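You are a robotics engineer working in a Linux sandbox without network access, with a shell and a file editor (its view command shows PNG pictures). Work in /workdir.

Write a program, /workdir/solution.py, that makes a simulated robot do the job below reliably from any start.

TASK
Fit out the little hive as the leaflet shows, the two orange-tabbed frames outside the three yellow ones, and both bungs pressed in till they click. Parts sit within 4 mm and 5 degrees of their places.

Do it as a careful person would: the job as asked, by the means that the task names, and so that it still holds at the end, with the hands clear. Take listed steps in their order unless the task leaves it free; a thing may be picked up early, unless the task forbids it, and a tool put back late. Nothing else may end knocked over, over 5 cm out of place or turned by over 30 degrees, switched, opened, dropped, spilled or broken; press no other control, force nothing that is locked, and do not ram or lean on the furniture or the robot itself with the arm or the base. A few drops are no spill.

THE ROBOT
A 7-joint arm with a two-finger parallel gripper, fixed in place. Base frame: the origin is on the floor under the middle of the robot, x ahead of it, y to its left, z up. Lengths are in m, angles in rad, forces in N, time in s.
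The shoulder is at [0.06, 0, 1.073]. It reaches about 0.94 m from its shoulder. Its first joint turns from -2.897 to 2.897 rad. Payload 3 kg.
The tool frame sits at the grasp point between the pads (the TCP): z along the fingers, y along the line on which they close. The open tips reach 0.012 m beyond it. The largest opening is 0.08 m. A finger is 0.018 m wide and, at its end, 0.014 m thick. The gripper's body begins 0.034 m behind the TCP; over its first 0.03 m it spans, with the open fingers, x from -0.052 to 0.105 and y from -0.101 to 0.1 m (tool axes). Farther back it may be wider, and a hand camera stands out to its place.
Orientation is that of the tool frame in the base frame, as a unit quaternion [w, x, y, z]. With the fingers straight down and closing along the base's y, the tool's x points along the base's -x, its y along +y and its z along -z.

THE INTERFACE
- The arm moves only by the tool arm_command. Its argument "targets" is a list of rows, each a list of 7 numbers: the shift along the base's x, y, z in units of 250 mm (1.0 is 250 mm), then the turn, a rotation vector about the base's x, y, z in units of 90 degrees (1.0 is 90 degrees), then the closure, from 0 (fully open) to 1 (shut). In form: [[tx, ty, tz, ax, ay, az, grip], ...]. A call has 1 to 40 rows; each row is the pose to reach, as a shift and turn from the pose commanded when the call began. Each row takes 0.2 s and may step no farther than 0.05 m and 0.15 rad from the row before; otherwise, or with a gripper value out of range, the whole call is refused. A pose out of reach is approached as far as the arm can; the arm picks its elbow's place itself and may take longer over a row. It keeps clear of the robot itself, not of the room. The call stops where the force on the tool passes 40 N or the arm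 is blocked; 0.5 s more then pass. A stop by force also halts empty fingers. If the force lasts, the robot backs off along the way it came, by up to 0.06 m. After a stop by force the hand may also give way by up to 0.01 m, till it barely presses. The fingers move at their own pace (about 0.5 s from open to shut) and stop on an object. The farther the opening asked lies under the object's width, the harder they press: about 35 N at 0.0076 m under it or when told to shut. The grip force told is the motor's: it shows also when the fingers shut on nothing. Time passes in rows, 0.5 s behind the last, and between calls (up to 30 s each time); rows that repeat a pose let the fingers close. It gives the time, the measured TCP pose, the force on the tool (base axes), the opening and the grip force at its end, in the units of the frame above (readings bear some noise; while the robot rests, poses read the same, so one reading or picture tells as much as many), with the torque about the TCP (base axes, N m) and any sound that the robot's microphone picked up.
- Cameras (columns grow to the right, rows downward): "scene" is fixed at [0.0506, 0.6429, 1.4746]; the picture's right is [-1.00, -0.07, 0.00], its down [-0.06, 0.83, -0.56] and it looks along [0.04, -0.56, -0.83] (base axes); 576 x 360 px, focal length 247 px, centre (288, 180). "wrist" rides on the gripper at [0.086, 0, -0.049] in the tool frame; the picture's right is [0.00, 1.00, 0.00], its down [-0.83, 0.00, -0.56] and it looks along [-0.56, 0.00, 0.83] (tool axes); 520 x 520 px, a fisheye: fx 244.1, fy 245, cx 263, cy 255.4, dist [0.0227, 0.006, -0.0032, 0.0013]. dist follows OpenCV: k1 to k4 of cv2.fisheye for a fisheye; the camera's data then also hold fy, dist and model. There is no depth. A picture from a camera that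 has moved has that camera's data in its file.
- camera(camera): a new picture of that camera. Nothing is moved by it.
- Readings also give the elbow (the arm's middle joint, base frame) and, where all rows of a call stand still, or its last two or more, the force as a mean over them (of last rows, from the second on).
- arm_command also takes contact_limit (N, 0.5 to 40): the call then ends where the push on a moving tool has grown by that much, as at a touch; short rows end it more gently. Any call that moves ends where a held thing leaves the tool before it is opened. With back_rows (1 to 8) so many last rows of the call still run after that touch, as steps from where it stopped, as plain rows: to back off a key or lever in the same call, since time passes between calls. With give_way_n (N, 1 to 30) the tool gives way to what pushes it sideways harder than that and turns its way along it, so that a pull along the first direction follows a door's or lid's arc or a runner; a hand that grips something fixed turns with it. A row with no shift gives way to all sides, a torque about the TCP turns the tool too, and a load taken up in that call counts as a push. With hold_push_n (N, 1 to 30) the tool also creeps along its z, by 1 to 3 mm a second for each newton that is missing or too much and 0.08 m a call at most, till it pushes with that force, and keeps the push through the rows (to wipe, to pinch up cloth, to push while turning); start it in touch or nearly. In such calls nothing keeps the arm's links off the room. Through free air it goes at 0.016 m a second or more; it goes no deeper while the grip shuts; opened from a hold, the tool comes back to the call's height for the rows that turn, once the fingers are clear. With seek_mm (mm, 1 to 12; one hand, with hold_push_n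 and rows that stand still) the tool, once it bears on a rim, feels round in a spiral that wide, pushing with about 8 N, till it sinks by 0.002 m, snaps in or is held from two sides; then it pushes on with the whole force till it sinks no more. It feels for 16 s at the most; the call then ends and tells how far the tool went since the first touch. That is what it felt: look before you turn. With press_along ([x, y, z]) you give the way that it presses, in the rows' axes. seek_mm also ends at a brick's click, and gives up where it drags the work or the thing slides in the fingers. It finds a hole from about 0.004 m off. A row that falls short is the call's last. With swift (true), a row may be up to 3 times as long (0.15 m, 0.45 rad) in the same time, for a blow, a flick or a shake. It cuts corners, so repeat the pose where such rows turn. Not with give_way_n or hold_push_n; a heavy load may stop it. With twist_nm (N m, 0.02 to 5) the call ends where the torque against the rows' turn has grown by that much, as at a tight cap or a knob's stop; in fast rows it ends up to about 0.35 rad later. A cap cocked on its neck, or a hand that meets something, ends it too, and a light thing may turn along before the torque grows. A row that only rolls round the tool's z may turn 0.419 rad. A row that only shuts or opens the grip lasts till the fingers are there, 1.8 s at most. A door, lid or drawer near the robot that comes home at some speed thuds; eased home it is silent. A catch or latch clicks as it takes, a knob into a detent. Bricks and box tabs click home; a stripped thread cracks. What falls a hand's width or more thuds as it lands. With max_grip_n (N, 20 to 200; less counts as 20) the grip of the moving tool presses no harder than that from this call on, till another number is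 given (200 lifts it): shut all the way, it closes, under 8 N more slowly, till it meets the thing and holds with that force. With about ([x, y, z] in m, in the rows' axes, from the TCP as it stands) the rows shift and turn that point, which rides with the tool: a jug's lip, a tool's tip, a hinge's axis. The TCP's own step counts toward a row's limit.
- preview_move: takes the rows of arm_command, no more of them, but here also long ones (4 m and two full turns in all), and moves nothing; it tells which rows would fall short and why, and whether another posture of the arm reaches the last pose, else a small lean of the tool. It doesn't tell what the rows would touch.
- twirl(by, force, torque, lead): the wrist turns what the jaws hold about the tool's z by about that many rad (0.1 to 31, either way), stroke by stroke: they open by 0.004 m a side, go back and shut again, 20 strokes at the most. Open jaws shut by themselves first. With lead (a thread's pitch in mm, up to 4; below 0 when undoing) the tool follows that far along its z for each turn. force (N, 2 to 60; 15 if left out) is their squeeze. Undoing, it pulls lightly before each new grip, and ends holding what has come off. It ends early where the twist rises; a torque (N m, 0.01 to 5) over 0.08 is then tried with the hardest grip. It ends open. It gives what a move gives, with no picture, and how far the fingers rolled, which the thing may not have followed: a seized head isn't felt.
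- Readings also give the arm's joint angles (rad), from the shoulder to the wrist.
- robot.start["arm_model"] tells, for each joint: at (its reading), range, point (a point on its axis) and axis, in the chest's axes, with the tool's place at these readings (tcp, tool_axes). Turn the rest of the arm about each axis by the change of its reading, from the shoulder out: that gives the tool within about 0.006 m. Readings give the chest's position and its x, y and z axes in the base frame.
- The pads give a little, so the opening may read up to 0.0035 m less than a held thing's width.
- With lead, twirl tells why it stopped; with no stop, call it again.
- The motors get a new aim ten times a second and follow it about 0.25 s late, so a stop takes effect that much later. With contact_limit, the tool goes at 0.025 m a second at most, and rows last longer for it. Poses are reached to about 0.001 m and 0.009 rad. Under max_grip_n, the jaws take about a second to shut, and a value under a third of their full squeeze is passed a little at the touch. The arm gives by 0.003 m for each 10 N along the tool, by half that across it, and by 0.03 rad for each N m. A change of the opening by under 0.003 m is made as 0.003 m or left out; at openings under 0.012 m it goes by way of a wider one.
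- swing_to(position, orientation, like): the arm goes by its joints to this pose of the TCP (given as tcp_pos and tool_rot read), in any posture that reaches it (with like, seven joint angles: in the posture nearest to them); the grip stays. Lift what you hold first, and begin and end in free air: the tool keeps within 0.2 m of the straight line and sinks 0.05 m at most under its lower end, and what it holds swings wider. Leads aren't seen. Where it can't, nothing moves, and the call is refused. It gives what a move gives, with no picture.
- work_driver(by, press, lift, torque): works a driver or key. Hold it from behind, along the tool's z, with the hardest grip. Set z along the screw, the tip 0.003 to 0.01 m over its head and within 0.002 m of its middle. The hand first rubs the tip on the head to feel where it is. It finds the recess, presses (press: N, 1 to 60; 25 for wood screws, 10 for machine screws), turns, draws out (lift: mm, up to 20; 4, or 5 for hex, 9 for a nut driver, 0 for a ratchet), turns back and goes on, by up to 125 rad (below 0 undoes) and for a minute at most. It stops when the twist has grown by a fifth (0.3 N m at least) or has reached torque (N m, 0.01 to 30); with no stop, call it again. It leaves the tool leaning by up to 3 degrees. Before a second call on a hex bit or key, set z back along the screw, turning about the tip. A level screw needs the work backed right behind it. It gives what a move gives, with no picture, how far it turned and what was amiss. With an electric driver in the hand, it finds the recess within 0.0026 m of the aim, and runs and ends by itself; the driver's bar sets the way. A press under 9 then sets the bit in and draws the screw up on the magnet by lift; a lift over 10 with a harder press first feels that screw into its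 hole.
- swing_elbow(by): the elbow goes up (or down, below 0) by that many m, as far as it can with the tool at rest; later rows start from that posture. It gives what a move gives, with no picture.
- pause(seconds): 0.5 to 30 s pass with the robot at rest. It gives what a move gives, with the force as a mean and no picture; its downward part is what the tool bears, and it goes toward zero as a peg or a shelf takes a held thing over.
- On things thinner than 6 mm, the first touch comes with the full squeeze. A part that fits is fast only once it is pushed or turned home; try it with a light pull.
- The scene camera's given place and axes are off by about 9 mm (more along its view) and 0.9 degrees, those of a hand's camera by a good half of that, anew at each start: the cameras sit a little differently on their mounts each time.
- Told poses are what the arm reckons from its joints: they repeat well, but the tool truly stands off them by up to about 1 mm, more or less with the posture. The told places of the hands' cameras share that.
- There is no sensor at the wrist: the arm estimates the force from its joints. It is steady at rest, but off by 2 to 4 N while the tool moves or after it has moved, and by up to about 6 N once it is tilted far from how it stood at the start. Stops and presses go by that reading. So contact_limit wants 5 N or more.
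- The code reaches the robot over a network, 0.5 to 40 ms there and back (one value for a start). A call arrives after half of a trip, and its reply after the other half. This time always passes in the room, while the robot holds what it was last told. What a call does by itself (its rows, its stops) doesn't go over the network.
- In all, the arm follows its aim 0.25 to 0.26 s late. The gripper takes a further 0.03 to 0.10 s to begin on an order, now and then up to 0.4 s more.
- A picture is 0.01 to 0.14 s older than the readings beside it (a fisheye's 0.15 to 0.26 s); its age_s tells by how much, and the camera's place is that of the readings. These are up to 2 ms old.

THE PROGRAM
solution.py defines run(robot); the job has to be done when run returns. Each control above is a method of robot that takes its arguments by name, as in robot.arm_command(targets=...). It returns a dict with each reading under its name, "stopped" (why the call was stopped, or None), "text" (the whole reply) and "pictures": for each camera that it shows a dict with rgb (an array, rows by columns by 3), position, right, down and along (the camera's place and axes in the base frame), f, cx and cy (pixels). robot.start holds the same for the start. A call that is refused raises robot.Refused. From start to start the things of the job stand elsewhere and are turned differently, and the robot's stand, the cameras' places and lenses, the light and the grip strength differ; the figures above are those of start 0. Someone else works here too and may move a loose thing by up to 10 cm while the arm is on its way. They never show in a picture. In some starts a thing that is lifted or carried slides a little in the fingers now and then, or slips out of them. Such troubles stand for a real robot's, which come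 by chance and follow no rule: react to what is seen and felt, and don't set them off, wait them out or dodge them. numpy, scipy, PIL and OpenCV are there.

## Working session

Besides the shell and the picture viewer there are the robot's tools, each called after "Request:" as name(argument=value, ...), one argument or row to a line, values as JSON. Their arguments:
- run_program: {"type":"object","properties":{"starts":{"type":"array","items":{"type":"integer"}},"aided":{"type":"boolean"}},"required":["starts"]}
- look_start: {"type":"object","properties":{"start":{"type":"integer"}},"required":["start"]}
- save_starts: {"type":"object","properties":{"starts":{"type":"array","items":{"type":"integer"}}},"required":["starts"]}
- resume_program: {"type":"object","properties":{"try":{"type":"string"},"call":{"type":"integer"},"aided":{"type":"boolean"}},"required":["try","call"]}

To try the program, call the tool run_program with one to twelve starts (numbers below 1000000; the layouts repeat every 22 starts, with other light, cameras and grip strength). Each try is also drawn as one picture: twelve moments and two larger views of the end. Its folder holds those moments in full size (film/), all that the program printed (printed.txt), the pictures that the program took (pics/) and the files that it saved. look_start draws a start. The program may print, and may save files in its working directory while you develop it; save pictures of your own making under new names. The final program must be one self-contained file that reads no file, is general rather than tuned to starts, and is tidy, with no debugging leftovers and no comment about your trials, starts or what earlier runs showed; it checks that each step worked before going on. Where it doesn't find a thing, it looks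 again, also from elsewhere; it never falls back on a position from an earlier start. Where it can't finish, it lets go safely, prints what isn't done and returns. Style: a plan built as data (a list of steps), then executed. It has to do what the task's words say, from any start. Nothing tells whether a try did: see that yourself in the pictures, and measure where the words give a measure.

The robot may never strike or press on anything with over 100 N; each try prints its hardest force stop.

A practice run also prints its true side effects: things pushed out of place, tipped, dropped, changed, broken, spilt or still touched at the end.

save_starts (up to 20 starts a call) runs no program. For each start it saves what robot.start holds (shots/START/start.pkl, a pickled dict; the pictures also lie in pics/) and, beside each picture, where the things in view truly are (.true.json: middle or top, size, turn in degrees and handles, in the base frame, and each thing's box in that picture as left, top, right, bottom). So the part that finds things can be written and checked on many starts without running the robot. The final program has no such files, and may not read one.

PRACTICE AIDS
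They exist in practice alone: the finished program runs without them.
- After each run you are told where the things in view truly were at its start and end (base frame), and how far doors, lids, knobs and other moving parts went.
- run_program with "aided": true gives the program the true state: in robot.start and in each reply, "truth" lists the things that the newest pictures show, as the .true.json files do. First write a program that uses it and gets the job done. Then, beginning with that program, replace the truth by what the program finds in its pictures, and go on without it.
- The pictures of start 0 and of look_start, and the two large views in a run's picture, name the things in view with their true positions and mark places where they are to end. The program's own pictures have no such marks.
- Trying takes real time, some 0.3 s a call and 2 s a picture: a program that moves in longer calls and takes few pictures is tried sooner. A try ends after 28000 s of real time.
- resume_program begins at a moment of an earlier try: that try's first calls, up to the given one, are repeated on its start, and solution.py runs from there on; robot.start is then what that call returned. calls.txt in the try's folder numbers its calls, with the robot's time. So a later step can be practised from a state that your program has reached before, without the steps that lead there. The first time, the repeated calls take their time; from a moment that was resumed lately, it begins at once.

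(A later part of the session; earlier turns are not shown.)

```bash
cd /workdir; ls; wc -l src/*.py dev/*.py; cat src/a_geometry.py src/b_models.py
```

```text
dev
pics
runs
shots
solution.py
src
start0
   176 src/a_geometry.py
   166 src/b_models.py
   252 src/c_vision.py
   106 src/d_search.py
   159 src/e_arm.py
   283 src/f_bench.py
   224 src/g_planner.py
   208 src/h_job.py
    55 src/i_plan.py
    41 dev/ba.py
    24 dev/base.py
     7 dev/build.py
    42 dev/geo.py
    31 dev/kin.py
    15 dev/lay.py
    95 dev/lib.py
     9 dev/looks.py
    32 dev/meas.py
    11 dev/mont.py
    24 dev/plan_lay.py
    34 dev/resume.py
    38 dev/survey_old.py
    16 dev/t_cal.py
    34 dev/t_col.py
    18 dev/t_find.py
    21 dev/t_mod.py
    28 dev/t_plan.py
    23 dev/t_route.py
    11 dev/t_state.py
    16 dev/t_stock.py
    34 dev/x_data.py
  2233 total
"""Fit out the little hive as its leaflet shows.

The hand camera is calibrated on the spot, and every thing is found by fitting
a model of its edges to the pictures.  Grips are chosen by checking reach and
clearance against those models.  The job itself is the list PLAN near the end.
"""
import copy
import itertools
from dataclasses import dataclass, field

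import cv2
import numpy as np
from scipy.optimize import least_squares
from scipy.spatial import ConvexHull, cKDTree
from scipy.spatial.transform import Rotation

MM = 0.001
DEG = np.pi / 180
def log(*a): print(*[np.round(np.array(x, float), 2).tolist() if isinstance(x, (float, np.floating, np.ndarray)) else x for x in a], file=open("log.txt", "a"), flush=True) #DEV
def off(a, b): return np.r_[(inv(a) @ b)[:3, 3] / MM, rotvec(inv(a) @ b) / DEG].round(1) #DEV


# ---------------------------------------------------------------- poses

def shift(x=0.0, y=0.0, z=0.0):
    pose = np.eye(4)
    pose[:3, 3] = x, y, z
    return pose


def at(x, y, z):
    """A shift given in mm."""
    return shift(x * MM, y * MM, z * MM)


def turn(x=0.0, y=0.0, z=0.0):
    """The pose that turns by this rotation vector."""
    pose = np.eye(4)
    pose[:3, :3] = cv2.Rodrigues(np.array([x, y, z], float))[0]
    return pose


def inv(pose):
    out = np.eye(4)
    out[:3, :3] = pose[:3, :3].T
    out[:3, 3] = -pose[:3, 3] @ pose[:3, :3]
    return out


def apply(pose, points):
    return points @ pose[:3, :3].T + pose[:3, 3]


def rotvec(pose):
    return Rotation.from_matrix(pose[:3, :3]).as_rotvec()


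def heading(pose, axis=0):
    return np.arctan2(pose[1, axis], pose[0, axis])


def wrap(angle):
    return (angle + np.pi) % (2 * np.pi) - np.pi


def unit(vectors):
    return vectors / (np.linalg.norm(vectors, axis=-1, keepdims=True) + 1e-12)


def apart(a, b):
    """Distance and angle between two poses."""
    return np.linalg.norm(a[:3, 3] - b[:3, 3]), np.linalg.norm(rotvec(inv(a) @ b))


# ---------------------------------------------------------------- shapes

def box(colour, x, y, z):
    """A convex piece.  Sizes are in mm; a single number is a half width."""
    spans = [(-s, s) if np.isscalar(s) else s for s in (x, y, z)]
    return colour, np.array(list(itertools.product(*spans)), float)


def prism(colour, axis, span, outline):
    """An outline in the other two axes, drawn out along one axis."""
    return colour, np.array([np.insert(np.array(p, float), axis, s) for s in span for p in outline])


def rod(colour, *rings, x=0.0):
    """A round piece, given by its rings (radius, z)."""
    return colour, np.array([(x + r * np.cos(a), r * np.sin(a), z) for r, z in rings for a in np.arange(24) * 15 * DEG])


def mirrored(axis, *pieces):
    sign = np.where(np.arange(3) == axis, -1, 1)
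    return [*pieces, *[(colour, corners * sign) for colour, corners in pieces]]


class Shape:
    """A rigid thing made of convex pieces, with points along its edges and on its faces."""

    def __init__(self, pieces, pitch=3.0):
        self.colours = np.array([colour for colour, _ in pieces])
        self.pieces = [corners * MM for _, corners in pieces]
        self.corners = np.vstack(self.pieces)
        self.low, self.high = self.corners.min(0), self.corners.max(0)
        self.middle = (self.low + self.high) / 2
        self.radius = np.linalg.norm(self.corners - self.middle, axis=1).max()
        hulls = [ConvexHull(corners) for corners in self.pieces]
        planes = [np.unique(hull.equations.round(7), axis=0) for hull in hulls]
        self.planes = np.vstack(planes)
        self.first = np.cumsum([0] + [len(p) for p in planes[:-1]])
        self._sample_edges(hulls, pitch * MM)
        self._sample_faces(hulls, pitch * MM)

    def _sample_edges(self, hulls, pitch):
        rows = []
        for owner, hull in enumerate(hulls):
            for i, j in ((i, j) for i, near in enumerate(hull.neighbors) for j in near if j > i):
                one, two = hull.equations[i, :3], hull.equations[j, :3]
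                if one @ two < 0.9999:
                    a, b = hull.points[np.intersect1d(hull.simplices[i], hull.simplices[j])]
                    count = max(1, round(np.linalg.norm(b - a) / pitch))
                    rows += [np.r_[a + (b - a) * (k + 0.5) / count, unit(b - a), one, two, owner]
                             for k in range(count)]
        rows = np.array(rows)
        points, one, two = rows[:, :3], rows[:, 6:9], rows[:, 9:12]
        own = self.colours[rows[:, 12].astype(int)]
        beyond = [self.colour_at(points + 0.15 * MM * way) for way in (one - two, two - one, one + two)]
        seam = ((beyond[0] == own) & (beyond[1] == "") | (beyond[1] == own) & (beyond[0] == "")) & (beyond[2] == "")
        buried = (beyond[0] != "") & (beyond[1] != "") & (beyond[2] != "")
        keep = ~seam & ~buried
        self.edge, self.tangent, self.one, self.two = points[keep], rows[keep, 3:6], one[keep], two[keep]
        self.smooth = (self.one * self.two).sum(1) > 0.95
        self.outline = np.vstack([self.corners, self.edge])

    def _sample_faces(self, hulls, pitch):
        random = np.random.default_rng(0)
        points, normals, colours = [], [], []
        for colour, hull in zip(self.colours, hulls):
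            for (a, b, c), plane in zip(hull.points[hull.simplices], hull.equations):
                area = np.linalg.norm(np.cross(b - a, c - a)) / 2
                weights = random.dirichlet((1.5, 1.5, 1.5), int(area / (1.6 * pitch) ** 2 + random.random()))
                points += list(weights @ (a, b, c))
                normals += [plane[:3]] * len(weights)
                colours += [colour] * len(weights)
        points, normals = np.array(points), np.array(normals)
        keep = self.distance(points + 0.15 * MM * normals) > 0
        self.face, self.normal, self.face_colour = points[keep], normals[keep], np.array(colours)[keep]

    def _gaps(self, points):
        return np.maximum.reduceat(points @ self.planes[:, :3].T + self.planes[:, 3], self.first, axis=1)

    def distance(self, points):
        """How far the points lie outside, at the least; below zero inside."""
        return self._gaps(points).min(1)

    def colour_at(self, points):
        gaps = self._gaps(points)
        return np.where(gaps.min(1) < 0, self.colours[gaps.argmin(1)], "")

    def hides(self, eye, points, grow=-0.05 * MM):
        """Which of the points can't be seen from the eye."""
        rays = points - eye
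        nearest = np.clip(rays @ (self.middle - eye) / (rays * rays).sum(1), 0, 1)
        close = np.linalg.norm(eye + nearest[:, None] * rays - self.middle, axis=1) < self.radius + grow + MM
        hidden = np.zeros(len(points), bool)
        if close.any():
            outside = (self.planes[:, :3] @ eye + self.planes[:, 3] - grow).astype(np.float32)
            rate = (rays[close] @ self.planes[:, :3].T + 1e-12).astype(np.float32)
            crossing = -outside / rate
            enters = np.maximum.reduceat(np.where(rate < 0, crossing, 0), self.first, axis=1)
            leaves = np.minimum.reduceat(np.where(rate > 0, crossing, 1), self.first, axis=1)
            hidden[close] = (np.maximum(enters, 0) < np.minimum(leaves, 1)).any(1)
        return hidden


# ---------------------------------------------------------------- the hand and the kit

PALM = Shape([
    ("hand", np.array([(a * x, b * y, z) for x, y, z in ((18, 96, -34), (22, 101, -42), (32, 101, -106))
                       for a in (-1, 1) for b in (-1, 1)], float)),
    box("hand", (-53, -20), 18, (-82, -45.5)),
    prism("hand", 1, (-14, 14), [(86, -47), (106, -59), (94, -79), (28, -106), (25, -90)]),
    prism("hand", 2, (-150, -106), [(-48, 48), (20, 102), (48, 48), (48, -48), (-50, -85), (-85, -50)]),
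    box("hand", 62, 62, (-270, -150))], pitch=6)
FINGER = Shape([
    box("hand", 9, (0, 14), (-6, 12)),
    prism("hand", 0, (-10.5, 10.5), [(3, -6), (14, -6), (26, -22), (26, -34), (3, -34)])], pitch=3)

SPACERS = ((-110, -104), (-82, -75), (-53, -46), (-24, -17), (5, 12), (34, 41), (55, 60), (106, 110))
FRONT_PIECES = [box("wood", 45, (-102, -70), (2, 14)), box("white", (-93, -67), (-70.5, -70), (52, 80))]
HIVE_FRONT = Shape(FRONT_PIECES)
HIVE_BLOCK = Shape([box("blue", 123, 69, (0, 130))], pitch=20)
HIVE = Shape([
    box("wood", 124, 70, (0, 14)), *FRONT_PIECES,
    *mirrored(0, box("blue", (118, 124), 70, (14, 131)), box("wood", (110, 118), 64, (14, 122)),
              box("metal", (26.5, 33), (-75.5, -70), (14, 50)),
              box("metal", (20, 33), (-78.5, -75.5), (14, 46))),
    *mirrored(1, box("blue", 118, (64, 70), (14, 131)), box("wood", 110, (59, 64), (14, 122)),
              box("wood", 110, (50, 59), (14, 96)),
              *[prism("wood", 1, (50, 59), [(a, 96), (a, 101), ((a + b) / 2, 105.5), (b, 101), (b, 96)])
                for a, b in SPACERS])], pitch=4)


def frame_shape(tab, comb):
    return Shape([box("wood", 10, 58, (70, 80)), box(tab, 5, 15, (80, 94)),
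                  *mirrored(1, box("wood", 6, (39, 45), (0, 70))), box("wood", 4, 39, (0, 6)),
                  box("wax", comb, 39, (6, 70))])


GRID = Shape([box("grey", 6, 58, (76, 86)), box("grey", 5, 15, (86, 100)), box("grid", 1.5, 46.5, (0, 76))])
FEEDER = Shape([
    box("green", 19, 44, (0, 3)),
    *mirrored(0, box("green", (19, 22), 47, (0, 38))),
    *mirrored(1, box("green", 19, (44, 47), (0, 38)), box("green", 22, (47, 58), (27, 38)),
              box("green", 12, (44, 50), (38, 52)))])
FLOAT = Shape([box("cork", 17, 42, (0, 12)), rod("cork", (6, 10), (6, 44), (4, 46))], pitch=2.5)
GATE = Shape([
    box("gold", 25.5, (-4, 0), (9, 50)),
    *[box("gold", (x - 2.5, x + 2.5), (-4, 0), (0, 9)) for x in (-23, -11.5, 0, 11.5, 23)],
    box("gold", 7.5, (-24, -4), (36, 50)), box("gold", 7.5, (-24, -14), (50, 66))], pitch=2)
CROWN = Shape([box("pine", 117, 63, (0, 8)), rod("cork", (12, 6), (12, 26), (8.5, 29)),
               *[rod("hole", (11, 7.9), (11, 8.1), x=x) for x in (-70, 70)]], pitch=4)
BUNG = Shape([rod("cork", (8.8, 0), (10.3, 2), (10.3, 7)),
              rod("red", (15, 7), (15, 19.5), (14.7, 20.7), (14.1, 21.8), (13, 23))], pitch=2)
ROOF = Shape([
    *mirrored(0, box("blue", (126, 132), 78, (0, 30))), *mirrored(1, box("blue", 126, (72, 78), (0, 30))),
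    prism("blue", 0, (-132, 132), [(-78, 30), (78, 30), (0, 51)]),
    *mirrored(1, prism("slate", 0, (-135, 135), [(0, 52), (0, 55), (85, 32.5), (85, 29.5)])),
    box("cork", 60, 7, (53, 74))], pitch=4)
RACK = Shape([
    *mirrored(1, box("dark", 64, (112, 120), (0, 86))),
    *mirrored(0, box("dark", (60, 64), 112, (63, 86)), box("dark", (51, 60), 112, (63, 80)),
              *[box("dark", (51, 60), (y - 4, y + 4), (80, 86)) for y in range(-76, 77, 38)])], pitch=4)
HOLDER = Shape([box("dark", 16, 35, (0, 6)), *mirrored(0, box("dark", (2.75, 12), 35, (6, 26)))], pitch=2.5)


def resting(shape, *turned):
    """The pose in which the shape, turned so, stands on the level z = 0 with its middle over the origin."""
    pose = turn(*(np.array(turned or (0, 0, 0)) * DEG))
    middle = apply(pose, shape.middle)
    return shift(-middle[0], -middle[1], -apply(pose, shape.corners)[:, 2].min()) @ pose


@dataclass(eq=False)
class Grip:
    """Where the tool is in a thing's frame, how wide the thing is there, and how little the grip is liked.

    A grip that isn't square to the thing's faces will do for dragging only.
    """
    pose: np.ndarray
    width: float
    cost: float
    square: bool = True


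def pinch(centre, azimuth, width, cost=0.0, backs=(0, 3), leans=range(-180, 180, 15)):
    """The grips that close on this spot along a level line: from all round that line, camera to either side."""
    line = at(*centre) @ turn(z=(azimuth - 90) * DEG)
    return [Grip(line @ turn(y=np.pi + lean * DEG) @ turn(z=side) @ shift(z=-back * MM), width * MM, cost + 0.06 * back)
            for lean in leans for side in (0, np.pi) for back in backs]


def roof_drags():
    """Grips on the roof's handle, rolled over its farther top edge.  They reach where square grips don't."""
    grips = []
    for x, side, roll, lean in itertools.product((0, -48, 48), (-1, 1), (0, 8, 15, 22, 30), range(-40, 41, 10)):
        bite = 14 - 0.28 * roll
        width = (14 + bite * np.sin(roll * DEG)) / np.cos(roll * DEG)
        tip = 9 * abs(np.sin(lean * DEG)) + 12 * np.cos(lean * DEG)
        edge = at(x, 7 * side, 74) @ turn(x=side * roll * DEG)
        grips += [Grip(edge @ grip.pose, grip.width, 0.5 + abs(x) / 150 + roll / 15, square=False)
                  for grip in pinch((0, -side * width / 2, tip - bite), 90, width, 0, (0,), (lean,))]
    return grips


@dataclass
class Kind:
    """A sort of thing.

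    colours: what it is told by.  rests: how it usually stands.  fallen: how else it may lie.
    twins: the turns that leave it looking the same.
    """
    shape: Shape
    colours: tuple
    rests: list
    grips: list = field(default_factory=list)
    fallen: list = field(default_factory=list)
    twins: list = field(default_factory=lambda: [np.eye(4), turn(z=np.pi)])
    round: bool = False

    def same(self, a, b, distance, angle):
        """Whether two poses are alike, twins aside."""
        if np.linalg.norm(apply(a, self.shape.middle) - apply(b, self.shape.middle)) > distance:
            return False
        if self.round:
            return a[:3, 2] @ b[:3, 2] > np.cos(angle)
        return apart(self.nearest(a, b), b)[1] < angle

    def nearest(self, pose, other):
        """The twin of the pose that is turned most like the other."""
        return max((pose @ twin for twin in self.twins), key=lambda twin: np.trace(twin[:3, :3].T @ other[:3, :3]))


def frame_kind(shape, colours):
    top = shape.high[2] / MM
    return Kind(shape, colours, [shift(z=(104 - top) * MM)], pinch((0, 0, top - 1.3), 90, 30),
                [resting(shape, 0, 90, 0)])


KINDS = {
    "hive": Kind(HIVE, ("blue",), [resting(HIVE)], twins=[np.eye(4)],
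                 grips=[g for y in (-64.5, 64.5) for g in pinch((0, y, 120), 90, 11, 0, (0,), (-15, 0, 15))]),
    "rack": Kind(RACK, ("dark",), [resting(RACK)]),
    "holder": Kind(HOLDER, ("dark",), [resting(HOLDER)]),
    "orange frame": frame_kind(frame_shape("orange", 7), ("orange", "wood")),
    "yellow frame": frame_kind(frame_shape("yellow", 1), ("yellow", "wood")),
    "grid": frame_kind(GRID, ("grey",)),
    "feeder": Kind(FEEDER, ("green",), [resting(FEEDER)],
                   pinch((0, 45.5, 51), 0, 24) + pinch((0, -45.5, 51), 0, 24) + pinch((0, 0, 28), 0, 44),
                   [resting(FEEDER, 0, 90, 0), resting(FEEDER, 180, 0, 0)]),
    "float": Kind(FLOAT, ("cork",), [resting(FLOAT)],
                  [g for azimuth in (0, 45, 90, 135) for g in pinch((0, 0, 39), azimuth, 12, 0.2 * (azimuth != 90), (0, 4, 9))],
                  [resting(FLOAT, 0, 90, 0), resting(FLOAT, 0, 108, 0)]),
    "gate": Kind(GATE, ("gold",), [resting(GATE, a, 0, 0) for a in (90, 61)], fallen=[resting(GATE, -90, 0, 0)],
                 twins=[np.eye(4)],
                 grips=pinch((0, -19, 62), 0, 15, 0, (0, 3, 6), range(-60, 100, 5))
                 + pinch((0, -11, 61.5), 0, 15, 0.3, (0,), (-105, -90, -75))
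                 + [g for z in (40, 30, 18) for g in pinch((0, -2, z), 0, 51, (40 - z) / 50, (0, 4))]
                 + [Grip(at(0, 0, 25) @ turn(x=-np.pi / 2) @ g.pose, g.width, g.cost) for g in pinch((0, 0, 0), 90, 50, 0.6)]),
    "crown board": Kind(CROWN, ("pine",), [resting(CROWN)],
                        [g for azimuth in (0, 45, 90, 135)
                         for g in pinch((0, 0, 22), azimuth, 24, 0.3 * (azimuth != 0), leans=range(-45, 46, 15))]),
    "bung": Kind(BUNG, ("red",), [resting(BUNG)],
                 [g for azimuth in range(0, 180, 20) for g in pinch((0, 0, 20), azimuth, 30, 0, (0, 2.5))],
                 [resting(BUNG, 90, 0, 0), resting(BUNG, 180, 0, 0)],
                 [turn(z=a * DEG) for a in range(0, 360, 45)], round=True),
    "roof": Kind(ROOF, ("slate", "cork"), [resting(ROOF)],
                 pinch((0, 0, 68), 90, 14, 0, (0, 2), range(-20, 21, 10)) + roof_drags()),
}
```

```bash
cd /workdir; cat src/c_vision.py src/d_search.py src/e_arm.py
```

```text
# ---------------------------------------------------------------- pictures

def hand_parts(tool, opening):
    return [(PALM, tool), (FINGER, tool @ shift(y=opening / 2)),
            (FINGER, tool @ turn(z=np.pi) @ shift(y=opening / 2))]


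class View:
    """A picture of the hand camera, with the state of the hand when it was taken."""

    def __init__(self, picture, tool, opening, mount):
        self.rgb = np.asarray(picture["rgb"], np.uint8)
        self.image = cv2.GaussianBlur(self.rgb.astype(np.float32), (0, 0), 0.6)
        self.focal = np.array([picture["f"], picture["fy"]])
        self.centre = np.array([picture["cx"], picture["cy"]])
        self.bend = np.r_[picture["dist"][::-1], 1.0]
        self.told = shift(*picture["position"])
        axes = np.array([picture["right"], picture["down"], picture["along"]]).T
        self.told[:3, :3] = Rotation.from_matrix(axes).as_matrix()
        self.tool, self.opening = tool, opening
        self.load = []
        self.likeness = {}
        self.set_mount(mount)

    def imagined(self, tool):
        """What this view would be with the tool, and all that it holds, at another pose."""
        view, change = copy.copy(self), tool @ inv(self.tool)
        view.tool, view.pose, view.eye = tool, change @ self.pose, apply(change, self.eye)
        view.load = [(shape, change @ pose) for shape, pose in self.load]
        return view

    def set_mount(self, mount):
        self.pose = self.told @ shift(*mount[3:]) @ turn(*mount[:3])
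        self.eye = self.pose[:3, 3]

    def pixels(self, points):
        local = (points - self.eye) @ self.pose[:3, :3]
        off = np.hypot(local[..., 0], local[..., 1]) + 1e-12
        angle = np.arctan2(off, local[..., 2])
        return local[..., :2] * (angle * np.polyval(self.bend, angle ** 2) / off)[..., None] * self.focal + self.centre

    def rays(self, pixels):
        flat = (pixels - self.centre) / self.focal
        angle = bent = np.linalg.norm(flat, axis=-1, keepdims=True)
        for _ in range(6):
            angle = bent / np.polyval(self.bend, angle ** 2)
        return np.concatenate([unit(flat) * np.sin(angle), np.cos(angle)], -1) @ self.pose[:3, :3].T

    def on_level(self, pixels, height):
        rays = self.rays(pixels)
        return self.eye + rays * ((height - self.eye[2]) / np.minimum(rays[..., 2:], -1e-6))

    def shows(self, points, others=()):
        """Which points are in the picture and hidden neither by the hand, nor its load, nor the other things."""
        pixels = self.pixels(points)
        size = np.array(self.rgb.shape[1::-1])
        seen = (np.abs(pixels - size / 2) < size / 2 - 6).all(1)
        seen &= np.linalg.norm((pixels - self.centre) / self.focal, axis=1) < 1.1
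        _, *fingers = hand_parts(self.tool, self.opening)
        screens = [(*near, 1.5 * MM) for near in fingers + self.load] + [(*other, 0.5 * MM) for other in others]
        for shape, pose, grow in screens:
            back = inv(pose)
            seen[seen] = ~shape.hides(apply(back, self.eye), apply(back, points[seen]), grow)
        local, eye = apply(inv(self.tool), points), apply(inv(self.tool), self.eye)
        behind = local[:, 2] - eye[2] < (local[:, 0] - eye[0]) * (-32 * MM - eye[2]) / (20 * MM - eye[0])
        return seen & ~behind

    def sample(self, pixels, image=None):
        pixels = pixels.astype(np.float32)
        return cv2.remap(self.image if image is None else image, pixels[..., 0], pixels[..., 1],
                         cv2.INTER_LINEAR, borderMode=cv2.BORDER_REPLICATE)


def visible_edges(shape, pose, view, others=()):
    """Indices of the shape's edge points that should show as edges in the view."""
    eye = apply(inv(pose), view.eye)
    sight = unit(eye - shape.edge)
    one, two = (sight * shape.one).sum(1), (sight * shape.two).sum(1)
    able = np.where(shape.smooth, one * two <= 0, np.maximum(one, two) > 0.02)
    index = np.flatnonzero(able & (np.abs((sight * shape.tangent).sum(1)) < 0.97))
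    index = index[view.shows(apply(pose, shape.edge[index]), others)]
    return index[~shape.hides(eye, shape.edge[index] + 0.5 * MM * sight[index])]


class Edges:
    """What a view shows across each visible edge point of a thing, up to `reach` pixels to either side."""
    STEP = 0.5

    def __init__(self, shape, pose, view, others, reach):
        self.index = visible_edges(shape, pose, view, others)
        self.view, self.reach = view, reach
        self.points = apply(pose, shape.edge[self.index])
        pixels = view.pixels(self.points)
        slope = np.stack([view.pixels(self.points + 0.1 * MM * e) - pixels for e in np.eye(3)], -1) / (0.1 * MM)
        along = unit(np.einsum("nij,nj->ni", slope, shape.tangent[self.index] @ pose[:3, :3].T))
        across = along[:, ::-1] * (1, -1)
        self.rate = np.einsum("ni,nij->nj", across, slope)
        self.offsets = np.arange(-reach, reach + 0.1, self.STEP)
        self.strength = self.peak = self.place = np.zeros((len(pixels), len(self.offsets)))
        if not len(pixels):
            return
        wider = np.arange(-reach - 1.5, reach + 1.6, self.STEP)
        line = pixels[:, None] + wider[:, None] * across[:, None]
        colour = sum(view.sample(line + k * along[:, None]) for k in (-1.2, 0, 1.2)) / 3
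        step = np.linalg.norm(colour[:, 4:] - colour[:, :-4], axis=2)
        before, here, after = step[:, :-2], step[:, 1:-1], step[:, 2:]
        faint = 7 + 0.09 * colour[:, 3:-3].mean(2)
        self.strength = here ** 2 / (here ** 2 + faint ** 2)
        self.peak = self.strength * ((here >= before) & (here > after))
        nudge = (after - before) / np.maximum(4 * here - 2 * before - 2 * after, 1e-3)
        self.place = self.offsets + self.STEP * np.clip(nudge, -0.5, 0.5)

    def jacobian(self, frame):
        """Pixels across the edge for each small turn and shift of the thing in this frame."""
        return np.c_[np.cross(self.points - frame[:3, 3], self.rate) @ frame[:3, :3], self.rate @ frame[:3, :3]]

    def match(self, expected, width):
        """For each point, the picture's edge nearest to the expected offset, and a weight for it."""
        weights = self.peak * np.exp(-0.5 * ((self.place - expected[:, None]) / width) ** 2)
        best = np.arange(len(weights)), weights.argmax(1)
        return self.place[best], weights[best]

    def votes(self, expected, width):
        """For each column of expected offsets, how well the picture's edges agree with it."""
        near = np.exp(-0.5 * ((self.offsets[:, None] - self.offsets) / width) ** 2)
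        merit = np.minimum(self.peak ** 2 @ near, np.max(self.peak ** 2, axis=1, keepdims=True))
        merit[:, [0, -1]] = merit.mean(1, keepdims=True)
        bins = np.clip((expected + self.reach) / self.STEP + 0.5, 0, len(self.offsets) - 1).astype(int)
        return np.take_along_axis(merit, bins, 1).sum(0)


def settle(edges, jacobians, start, widths):
    """Robust least squares on matched edges; the unknowns are scaled to a spread of one."""
    answer = np.zeros(len(start))
    for width in widths:
        normal, right = np.eye(len(start)) * 2.0, -2.0 * start
        for seen, jacobian in zip(edges, jacobians):
            offset, weight = seen.match(jacobian @ answer, width)
            normal += jacobian.T * weight @ jacobian
            right += jacobian.T * weight @ offset
        answer = np.linalg.solve(normal, right)
    return answer


def fit(shape, pose, views, frame, spread, others=(), rounds=3):
    """Move the pose till the shape's edges lie on the views' edges.

    `spread` tells how far off it may be, as turns about and shifts along the frame's axes.
    Returns the pose and the share of its visible edges that are there.
    """
    spread = np.asarray(spread, float)
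    scale = np.diag(spread)[:, spread > 0]
    total = np.zeros(scale.shape[1])
    random = np.random.default_rng(1)

    def moved(by):
        step = scale @ by
        return frame @ shift(*step[3:]) @ turn(*step[:3]) @ inv(frame) @ pose

    for search in (1.0, 0.3, 0, 0)[-rounds - 1:]:
        nearest = min(np.linalg.norm(view.eye - apply(pose, shape.middle)) for view in views)
        sway = np.linalg.norm(spread[3:]) + np.linalg.norm(spread[:3]) * shape.radius
        reach = int(np.clip(1.3 * search * sway * 245 / nearest, 4, 30))
        edges = [Edges(shape, moved(total), view, others, reach) for view in views]
        edges = [seen for seen in edges if len(seen.index)]
        if sum(len(seen.index) for seen in edges) < 12:
            return pose, 0.0
        jacobians = [seen.jacobian(frame) @ scale for seen in edges]
        if search:
            best = np.zeros(len(total))
            for size in search * np.array([1, 0.4, 0.15]):
                tries = best + size * np.r_[[0 * best], random.uniform(-1.6, 1.6, (700, len(best)))]
                width = max(0.9, 0.22 * reach * size / search)
                votes = sum(seen.votes(j @ tries.T, width) for seen, j in zip(edges, jacobians))
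                best = tries[np.argmax(votes * np.exp(-0.02 * ((total + tries) ** 2).sum(1)))]
            total = total + best
        else:
            step = settle(edges, jacobians, total, (1.5, 1.2, 1.0, 0.8, 0.8))
            total = total + step
    found = np.concatenate([seen.match(j @ step, 1.0)[1] for seen, j in zip(edges, jacobians)])
    return moved(total), found.mean()


def fit_standing(shape, pose, views, others=(), astray=8 * MM, askew=5 * DEG):
    """The fit of a thing that rests on something level."""
    return fit(shape, pose, views, shift(*apply(pose, shape.middle)), (0, 0, askew, astray, astray, 0), others)


def mount_from_features(views):
    """How the camera sits on the hand, from spots that show in more than one view."""
    sift, matcher = cv2.SIFT_create(1200, contrastThreshold=0.012), cv2.BFMatcher()
    spots = []
    for view in views:
        keys, codes = sift.detectAndCompute(cv2.cvtColor(view.rgb, cv2.COLOR_RGB2GRAY), None)
        rays = view.rays(np.array([key.pt for key in keys]) - 0.25)
        clear = view.shows(view.eye + 0.3 * rays)
        spots.append((rays[clear] @ view.pose[:3, :3], codes[clear]))
    pairs = []
    for i, j in itertools.combinations(range(len(views)), 2):
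        if 0.03 < np.linalg.norm(views[i].eye - views[j].eye) < 0.4:
            pairs += [(i, j, *spots[i][0][a.queryIdx], *spots[j][0][a.trainIdx])
                      for a, b in matcher.knnMatch(spots[i][1], spots[j][1], k=2) if a.distance < 0.7 * b.distance]
    pairs = np.array(pairs).reshape(-1, 8)
    told = np.array([view.told for view in views])

    def misfit(mount, some):
        poses = told @ shift(*mount[3:]) @ turn(*mount[:3])
        one, two = poses[some[:, 0].astype(int)], poses[some[:, 1].astype(int)]
        a = np.einsum("nij,nj->ni", one[:, :3, :3], some[:, 2:5])
        b = np.einsum("nij,nj->ni", two[:, :3, :3], some[:, 5:8])
        base = unit(one[:, :3, 3] - two[:, :3, 3])
        across = np.cross(base, a), np.cross(base, b)
        return 245 * (across[0] * b).sum(1) / np.sqrt((across[0] ** 2 + across[1] ** 2).sum(1))

    mount = np.zeros(6)
    for width in (5, 2, 1, 0.5):
        good = pairs[np.abs(misfit(mount, pairs)) < 4 * width]
        mount = least_squares(lambda m: np.r_[misfit(m, good), m / 0.02], mount,
                              loss="cauchy", f_scale=width, x_scale=0.01).x
    return mount


def mount_from_edges(views, mount, standing):
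    """Refine the mount together with the table's height and the poses of things that stand on it.

    `standing` is a list of (shape, pose).  Returns the mount and the new poses.
    """
    poses = [pose for _, pose in standing]
    mount_spread = np.array([0.005] * 3 + [2 * MM] * 3)
    spread = np.array([0, 0, 0.02, 2 * MM, 2 * MM, 2 * MM])
    for widths in ((2.5, 2, 1.5), (1.2, 1, 0.8, 0.8)):
        edges, jacobians = [], []
        for k, (shape, _) in enumerate(standing):
            others = [(standing[n][0], poses[n]) for n in range(len(poses)) if n != k]
            for view in views:
                seen = Edges(shape, poses[k], view, others, 5)
                own = seen.jacobian(shift(*poses[k][:3, 3])) * spread
                jacobian = np.zeros((len(own), 7 + 3 * len(poses)))
                jacobian[:, :6] = -seen.jacobian(view.pose) * mount_spread
                jacobian[:, [7 + 3 * k, 8 + 3 * k, 9 + 3 * k, 6]] = own[:, 2:]
                edges.append(seen)
                jacobians.append(jacobian)
        step = settle(edges, jacobians, np.zeros(7 + 3 * len(poses)), widths)
        mount = mount + step[:6] * mount_spread
        for view in views:
            view.set_mount(mount)
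        for k, pose in enumerate(poses):
            yaw, x, y, z = step[[7 + 3 * k, 8 + 3 * k, 9 + 3 * k, 6]] * spread[2:]
            poses[k] = shift(*(pose[:3, 3] + (x, y, z))) @ turn(z=yaw) @ shift(*-pose[:3, 3]) @ pose
    return mount, poses


# ---------------------------------------------------------------- finding things

# log(red/green), log(blue/green) and log(green), each against the table's; then how much they vary.
TINTS = {
    "table": (0.0, 0.0, -0.1, 0.035, 0.035, 0.4),
    "blue": (-0.37, 0.29, 0.3, 0.09, 0.07, 0.45),
    "green": (-0.42, -0.2, -0.6, 0.13, 0.14, 0.7),
    "red": (0.76, 0.05, -0.4, 0.17, 0.08, 0.45),
    "orange": (0.5, -0.29, -0.1, 0.11, 0.1, 0.45),
    "yellow": (0.0, -0.52, 0.55, 0.06, 0.12, 0.35),
    "gold": (0.17, -0.47, 0.05, 0.1, 0.12, 0.5),
    "cork": (0.13, -0.22, 0.35, 0.06, 0.06, 0.35),
    "pine": (0.0, -0.12, 0.78, 0.045, 0.055, 0.18),
    "wood": (0.06, -0.16, 0.3, 0.065, 0.07, 0.55),
    "slate": (-0.1, 0.1, 0.38, 0.04, 0.05, 0.22),
    "grey": (-0.1, 0.07, 0.4, 0.05, 0.08, 0.4),
    "white": (-0.11, 0.12, 0.9, 0.05, 0.07, 0.25),
    "dark": (-0.17, 0.06, -0.6, 0.06, 0.06, 0.5),
}


def likeness(view, colour, table_rgb):
    """For each pixel, how much it looks like that material: 0 to 1."""
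    if colour not in view.likeness:
        logs = np.log((view.image / table_rgb + 0.05) / 1.05).astype(np.float32)
        tint = np.dstack([logs[..., 0] - logs[..., 1], logs[..., 2] - logs[..., 1], logs[..., 1]])
        own, table = ((((tint - TINTS[c][:3]) / TINTS[c][3:]) ** 2).sum(2) for c in (colour, "table"))
        near = 1 / (1 + (own / 7) ** 3)
        view.likeness[colour] = (near * np.clip(0.5 + (table - own) / 4, 0, 1)).astype(np.float32)
    return view.likeness[colour]


def colour_share(shape, pose, views, table_rgb, others=(), only=None):
    """How much of the thing's visible surface has the colour that it should have."""
    values = []
    for view in views:
        eye = apply(inv(pose), view.eye)
        sight = unit(eye - shape.face)
        index = np.flatnonzero(((sight * shape.normal).sum(1) > 0.3) & np.isin(shape.face_colour, only or list(TINTS)))
        index = index[::1 + len(index) // 400]
        index = index[view.shows(apply(pose, shape.face[index]), others)]
        index = index[~shape.hides(eye, shape.face[index] + 0.5 * MM * sight[index])]
        for colour in set(shape.face_colour[index]):
            pixels = view.pixels(apply(pose, shape.face[index[shape.face_colour[index] == colour]]))
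            values += list(view.sample(pixels[None], likeness(view, colour, table_rgb))[0])
    return np.sum(values) / (len(values) + 3)


def stencil(shape, rest, colours):
    """Points of the resting thing that show from above, and points beside it: (place, colour, weight)."""
    random = np.random.default_rng(2)
    above = apply(inv(rest), np.array([0, 0, 50.0]))
    top = np.flatnonzero((shape.normal @ rest[2, :3] > 0.6) & np.isin(shape.face_colour, colours))
    top = top[~shape.hides(above, shape.face[top] + 0.5 * MM * rest[2, :3])]
    marks = []
    for colour in set(shape.face_colour[top]):
        points = apply(rest, shape.face[top[shape.face_colour[top] == colour]])
        inside = points[random.permutation(len(points))[:60]]
        angles = random.uniform(0, 2 * np.pi, 1500)
        beside = points[random.integers(len(points), size=1500)] + 12 * MM * np.c_[np.cos(angles), np.sin(angles), 0 * angles]
        beside = beside[cKDTree(points[:, :2]).query(beside[:, :2])[0] > 7 * MM][:60]
        marks += [(p, colour, 1 / len(inside)) for p in inside] + [(p, colour, -0.7 / len(beside)) for p in beside]
    count = len(set(shape.face_colour[top]))
    return [(p, colour, weight / count) for p, colour, weight in marks]


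def likely_poses(kind, rests, views, table, table_rgb, area, others, count):
    """The resting poses within the area (low and high corner) that the colours speak for most."""
    cell, layer = 4 * MM, 7 * MM
    rim = int(kind.shape.radius / cell) + 6
    xs, ys = (np.arange(low - rim * cell, high + rim * cell, cell) for low, high in zip(*area))
    floor = np.stack(np.meshgrid(xs, ys, [0.0], indexing="ij"), -1).reshape(-1, 3)
    maps = {}

    def votes(colour, level):
        if (colour, level) not in maps:
            points = floor + (0, 0, table + level * layer)
            total, weight = np.zeros(len(points)), np.full(len(points), 0.3)
            for view in views:
                near = np.minimum((0.35 / np.linalg.norm(points - view.eye, axis=1)) ** 2, 2) * view.shows(points, others)
                pixels = view.pixels(points).reshape(len(xs), len(ys), 2)
                total += near * view.sample(pixels, likeness(view, colour, table_rgb)).ravel()
                weight += near
            maps[colour, level] = (total / weight).reshape(len(xs), len(ys)).astype(np.float32)
        return maps[colour, level]

    peaks = []
    for rest in rests:
        marks = stencil(kind.shape, rest, kind.colours)
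        round_ = kind.round and abs(rest[2, 2]) > 0.99
        for yaw in [0.0] if round_ else np.arange(0, 2 * np.pi, min(12 * DEG, 7 * MM / kind.shape.radius)):
            score = np.zeros((len(xs) - 2 * rim, len(ys) - 2 * rim), np.float32)
            places = apply(turn(z=yaw), np.array([mark[0] for mark in marks]))
            for (x, y, z), (_, colour, weight) in zip(places, marks):
                i, j = rim + round(x / cell), rim + round(y / cell)
                score += np.float32(weight) * votes(colour, round(z / layer))[i:i + len(score), j:j + score.shape[1]]
            best = (score >= cv2.dilate(score, np.ones((7, 7)))) & (score > 0.12)
            peaks += [(score[i, j], shift(xs[i + rim], ys[j + rim], table) @ turn(z=yaw) @ rest)
                      for i, j in np.argwhere(best)]
    poses = []
    for _, pose in sorted(peaks, key=lambda peak: -peak[0])[:400]:
        if len(poses) < count and not any(kind.same(pose, other, 15 * MM, 20 * DEG) for other in poses):
            poses.append(pose)
    return poses


# ---------------------------------------------------------------- the arm

DOWN = turn(y=np.pi)


def raised(pose, by):
    return shift(z=by) @ pose


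def lean_and_yaw(tool):
    """The tool's orientation as a turn about the vertical, followed by a lean (a rotation vector)."""
    axis = np.cross((0, 0, -1), tool[:3, 2])
    lean = unit(axis) * np.arctan2(np.linalg.norm(axis), -tool[2, 2])
    return lean, heading(turn(*-lean) @ tool @ DOWN)


class Reach:
    """The arm's geometry: tells which poses of the tool it reaches with room to spare."""

    def __init__(self, start):
        model, chest = start["arm_model"], np.array(start["chest position"])
        self.zero = np.array(model["at"])
        self.points, self.axes = np.array(model["point"]) + chest, unit(np.array(model["axis"]))
        self.tcp = np.array(model["tcp"]) + chest
        self.turned = Rotation.from_matrix(np.array(model["tool_axes"]).T).as_matrix()
        self.low, self.high = (np.array(model["range"]) + (0.12, -0.12)).T
        self.low[3] = 0.8
        self.shoulder = self.points[0]

    def radius(self, points):
        return np.linalg.norm((points - self.shoulder)[..., :2], axis=-1)

    def azimuth(self, points):
        return np.arctan2(points[..., 1] - self.shoulder[1], points[..., 0] - self.shoulder[0])

    def _forward(self, joints):
        turned, moved = np.eye(3)[None], np.zeros((1, 3))
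        points, axes = np.zeros((2, len(joints), 7, 3))
        for i, (point, axis, angle) in enumerate(zip(self.points, self.axes, (joints - self.zero).T)):
            points[:, i], axes[:, i] = turned @ point + moved, turned @ axis
            turned = turned @ Rotation.from_rotvec(angle[:, None] * axis).as_matrix()
            moved = points[:, i] - turned @ point
        return turned @ self.tcp + moved, turned @ self.turned, points, axes

    def wrists(self, joints):
        return self._forward(joints)[2][:, 5]

    def solve(self, tools):
        """Joint angles for each pose, with the elbow up, and whether they reach it."""
        tools = np.array(tools).reshape(-1, 4, 4)
        joints = np.tile([0, 0.5, 0, 1.7, 0, 0.9, 0], (len(tools), 1))
        joints[:, 0] = self.azimuth(tools[:, :3, 3] - 0.2 * tools[:, :3, 2])
        joints[:, 6] = joints[:, 0] - [lean_and_yaw(tool)[1] for tool in tools]
        for step in range(24):
            tcp, turned, points, axes = self._forward(joints)
            twist = Rotation.from_matrix(tools[:, :3, :3] @ turned.transpose(0, 2, 1)).as_rotvec()
            miss = np.c_[tools[:, :3, 3] - tcp, 0.3 * twist]
            jacobian = np.concatenate([np.cross(axes, tcp[:, None] - points), 0.3 * axes], 2)
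            square = jacobian.transpose(0, 2, 1) @ jacobian + 2e-4 * np.eye(6)
            change = (jacobian @ np.linalg.solve(square, miss[..., None]))[..., 0]
            joints += change / np.maximum(1, np.abs(change).max(1, keepdims=True) / 0.4)
            joints[:, 2] *= 0.8 if step < 14 else 1
            joints[:, :6] = np.clip(joints[:, :6], self.low[:6], self.high[:6])
        middle = (self.low[6] + self.high[6]) / 2
        joints[:, 6] = middle + wrap(joints[:, 6] - middle)
        return joints, (np.abs(miss).max(1) < 0.7 * MM) & (np.abs(joints[:, 6] - middle) < self.high[6] - middle)


class Arm:
    """Moves the tool through poses of the base frame."""

    def __init__(self, robot):
        self.robot, self.reach = robot, Reach(robot.start)
        self.asked = 0.08
        self._note(robot.start)

    def _note(self, reply):
        self.reply = reply
        w, *xyz = reply["tool_rot"]
        self.tool = shift(*reply["tcp_pos"])
        self.tool[:3, :3] = Rotation.from_quat([*xyz, w]).as_matrix()
        self.opening, self.joints = reply["gripper_width"], np.array(reply["joint angles"])

    def run(self, poses, **options):
        """Go through the poses, one each row.  False if something stopped the arm."""
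        for first in range(0, len(poses), 40):
            start = poses[first - 1] if first else self.tool
            rows = [[*((pose - start)[:3, 3] / 0.25), *(rotvec(pose @ inv(start)) / (np.pi / 2)), 1 - self.asked / 0.08]
                    for pose in poses[first:first + 40]]
            self._note(self.robot.arm_command(targets=np.round(rows, 5).tolist(), **options))
            if self.reply["stopped"] or "ound" in self.reply["text"]: log("   stop:", self.reply["stopped"], [l for l in self.reply["text"].splitlines() if "ound" in l], self.reply["force"]) #DEV
            if self.reply["stopped"]:
                return False
        return True

    def line(self, start, goal, step, spin=None):
        """Poses on the way to the goal, eased at both ends."""
        (lean_a, yaw_a), (lean_b, yaw_b) = lean_and_yaw(start), lean_and_yaw(goal)
        spin = wrap(yaw_b - yaw_a) if spin is None else spin + wrap(yaw_b - yaw_a - spin)
        way = (goal - start)[:3, 3]
        angle = abs(spin) + np.linalg.norm(lean_b - lean_a)
        count = int(1.25 * max(np.linalg.norm(way) / step, angle / min(0.14, 4.5 * step))) + 1
        speeds = np.clip(np.minimum(np.arange(count) + 1, count - np.arange(count)) / (0.2 * count + 1), 0, 1)
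        return [shift(*(start[:3, 3] + t * way)) @ turn(*(lean_a + t * (lean_b - lean_a))) @ turn(z=yaw_a + t * spin) @ DOWN
                for t in np.cumsum(speeds) / speeds.sum()]

    def spin_to(self, goal):
        """How far the tool turns about the vertical on its way to the goal, given the wrist's range."""
        swing = self.reach.azimuth(goal[:3, 3]) - self.reach.azimuth(self.tool[:3, 3])
        return swing - (self.reach.solve([goal])[0][0, 6] - self.joints[6])

    def move(self, goal, step=0.03, rest=0):
        return self.run(self.line(self.tool, goal, step) + [goal] * rest)

    def travel(self, goal, level, load, step):
        """Up, across and down to the goal.  On the way across, the load (points of the tool's frame) is above the level."""
        spin = self.spin_to(goal)
        hang = max(-(load @ pose[2, :3]).min() for pose in [self.tool, *self.line(self.tool, goal, 0.1, spin)])
        up, over = (raised(pose, max(0, level + hang - pose[2, 3])) for pose in (self.tool, goal))
        return self.run(self.line(self.tool, up, step) + self.line(up, over, step, spin)
                        + self.line(over, goal, step) + [goal] * 2)

    def settle(self, goal):
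        """Go to a pose close by, exactly."""
        for _ in range(2):
            distance, angle = apart(self.tool, goal)
            if distance < 0.3 * MM and angle < 0.2 * DEG:
                break
            if not self.move(goal, 0.01, rest=1):
                return False
        return True

    def feel(self, goal, limit=7.0, step=4 * MM):
        """Go straight to the goal, but stop at a touch.  Returns the distance left."""
        start, way = self.tool, (goal - self.tool)[:3, 3]
        count = int(np.linalg.norm(way) / step) + 1
        twist = rotvec(goal @ inv(start))
        self.run([shift(*(start[:3, 3] + t * way)) @ turn(*(t * twist)) @ shift(*-start[:3, 3]) @ start
                  for t in np.arange(1, count + 1) / count], contact_limit=limit)
        return max(0.0, (goal - self.tool)[:3, 3] @ unit(way))

    def lower(self, goal, gently):
        """Feel down to a goal below, the last stretch slowly.  Returns the height left."""
        above = raised(goal, gently)
        if self.tool[2, 3] < above[2, 3] + 5 * MM or self.feel(above, 8.0, 4.5 * MM) < 2 * MM:
            self.feel(goal, 7.0, 2 * MM)
        return self.tool[2, 3] - goal[2, 3]

    def press(self, force, **options):
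        """Push straight down with that force.  Whether a click was heard."""
        self.run([self.tool] * 12, hold_push_n=force, press_along=[0, 0, -1], **options)
        log(self.reply["text"]) #DEV
        return "click" in self.reply["text"]

    def set_opening(self, opening):
        self.asked = min(opening, 0.08)
        self.run([self.tool] * 4)
```

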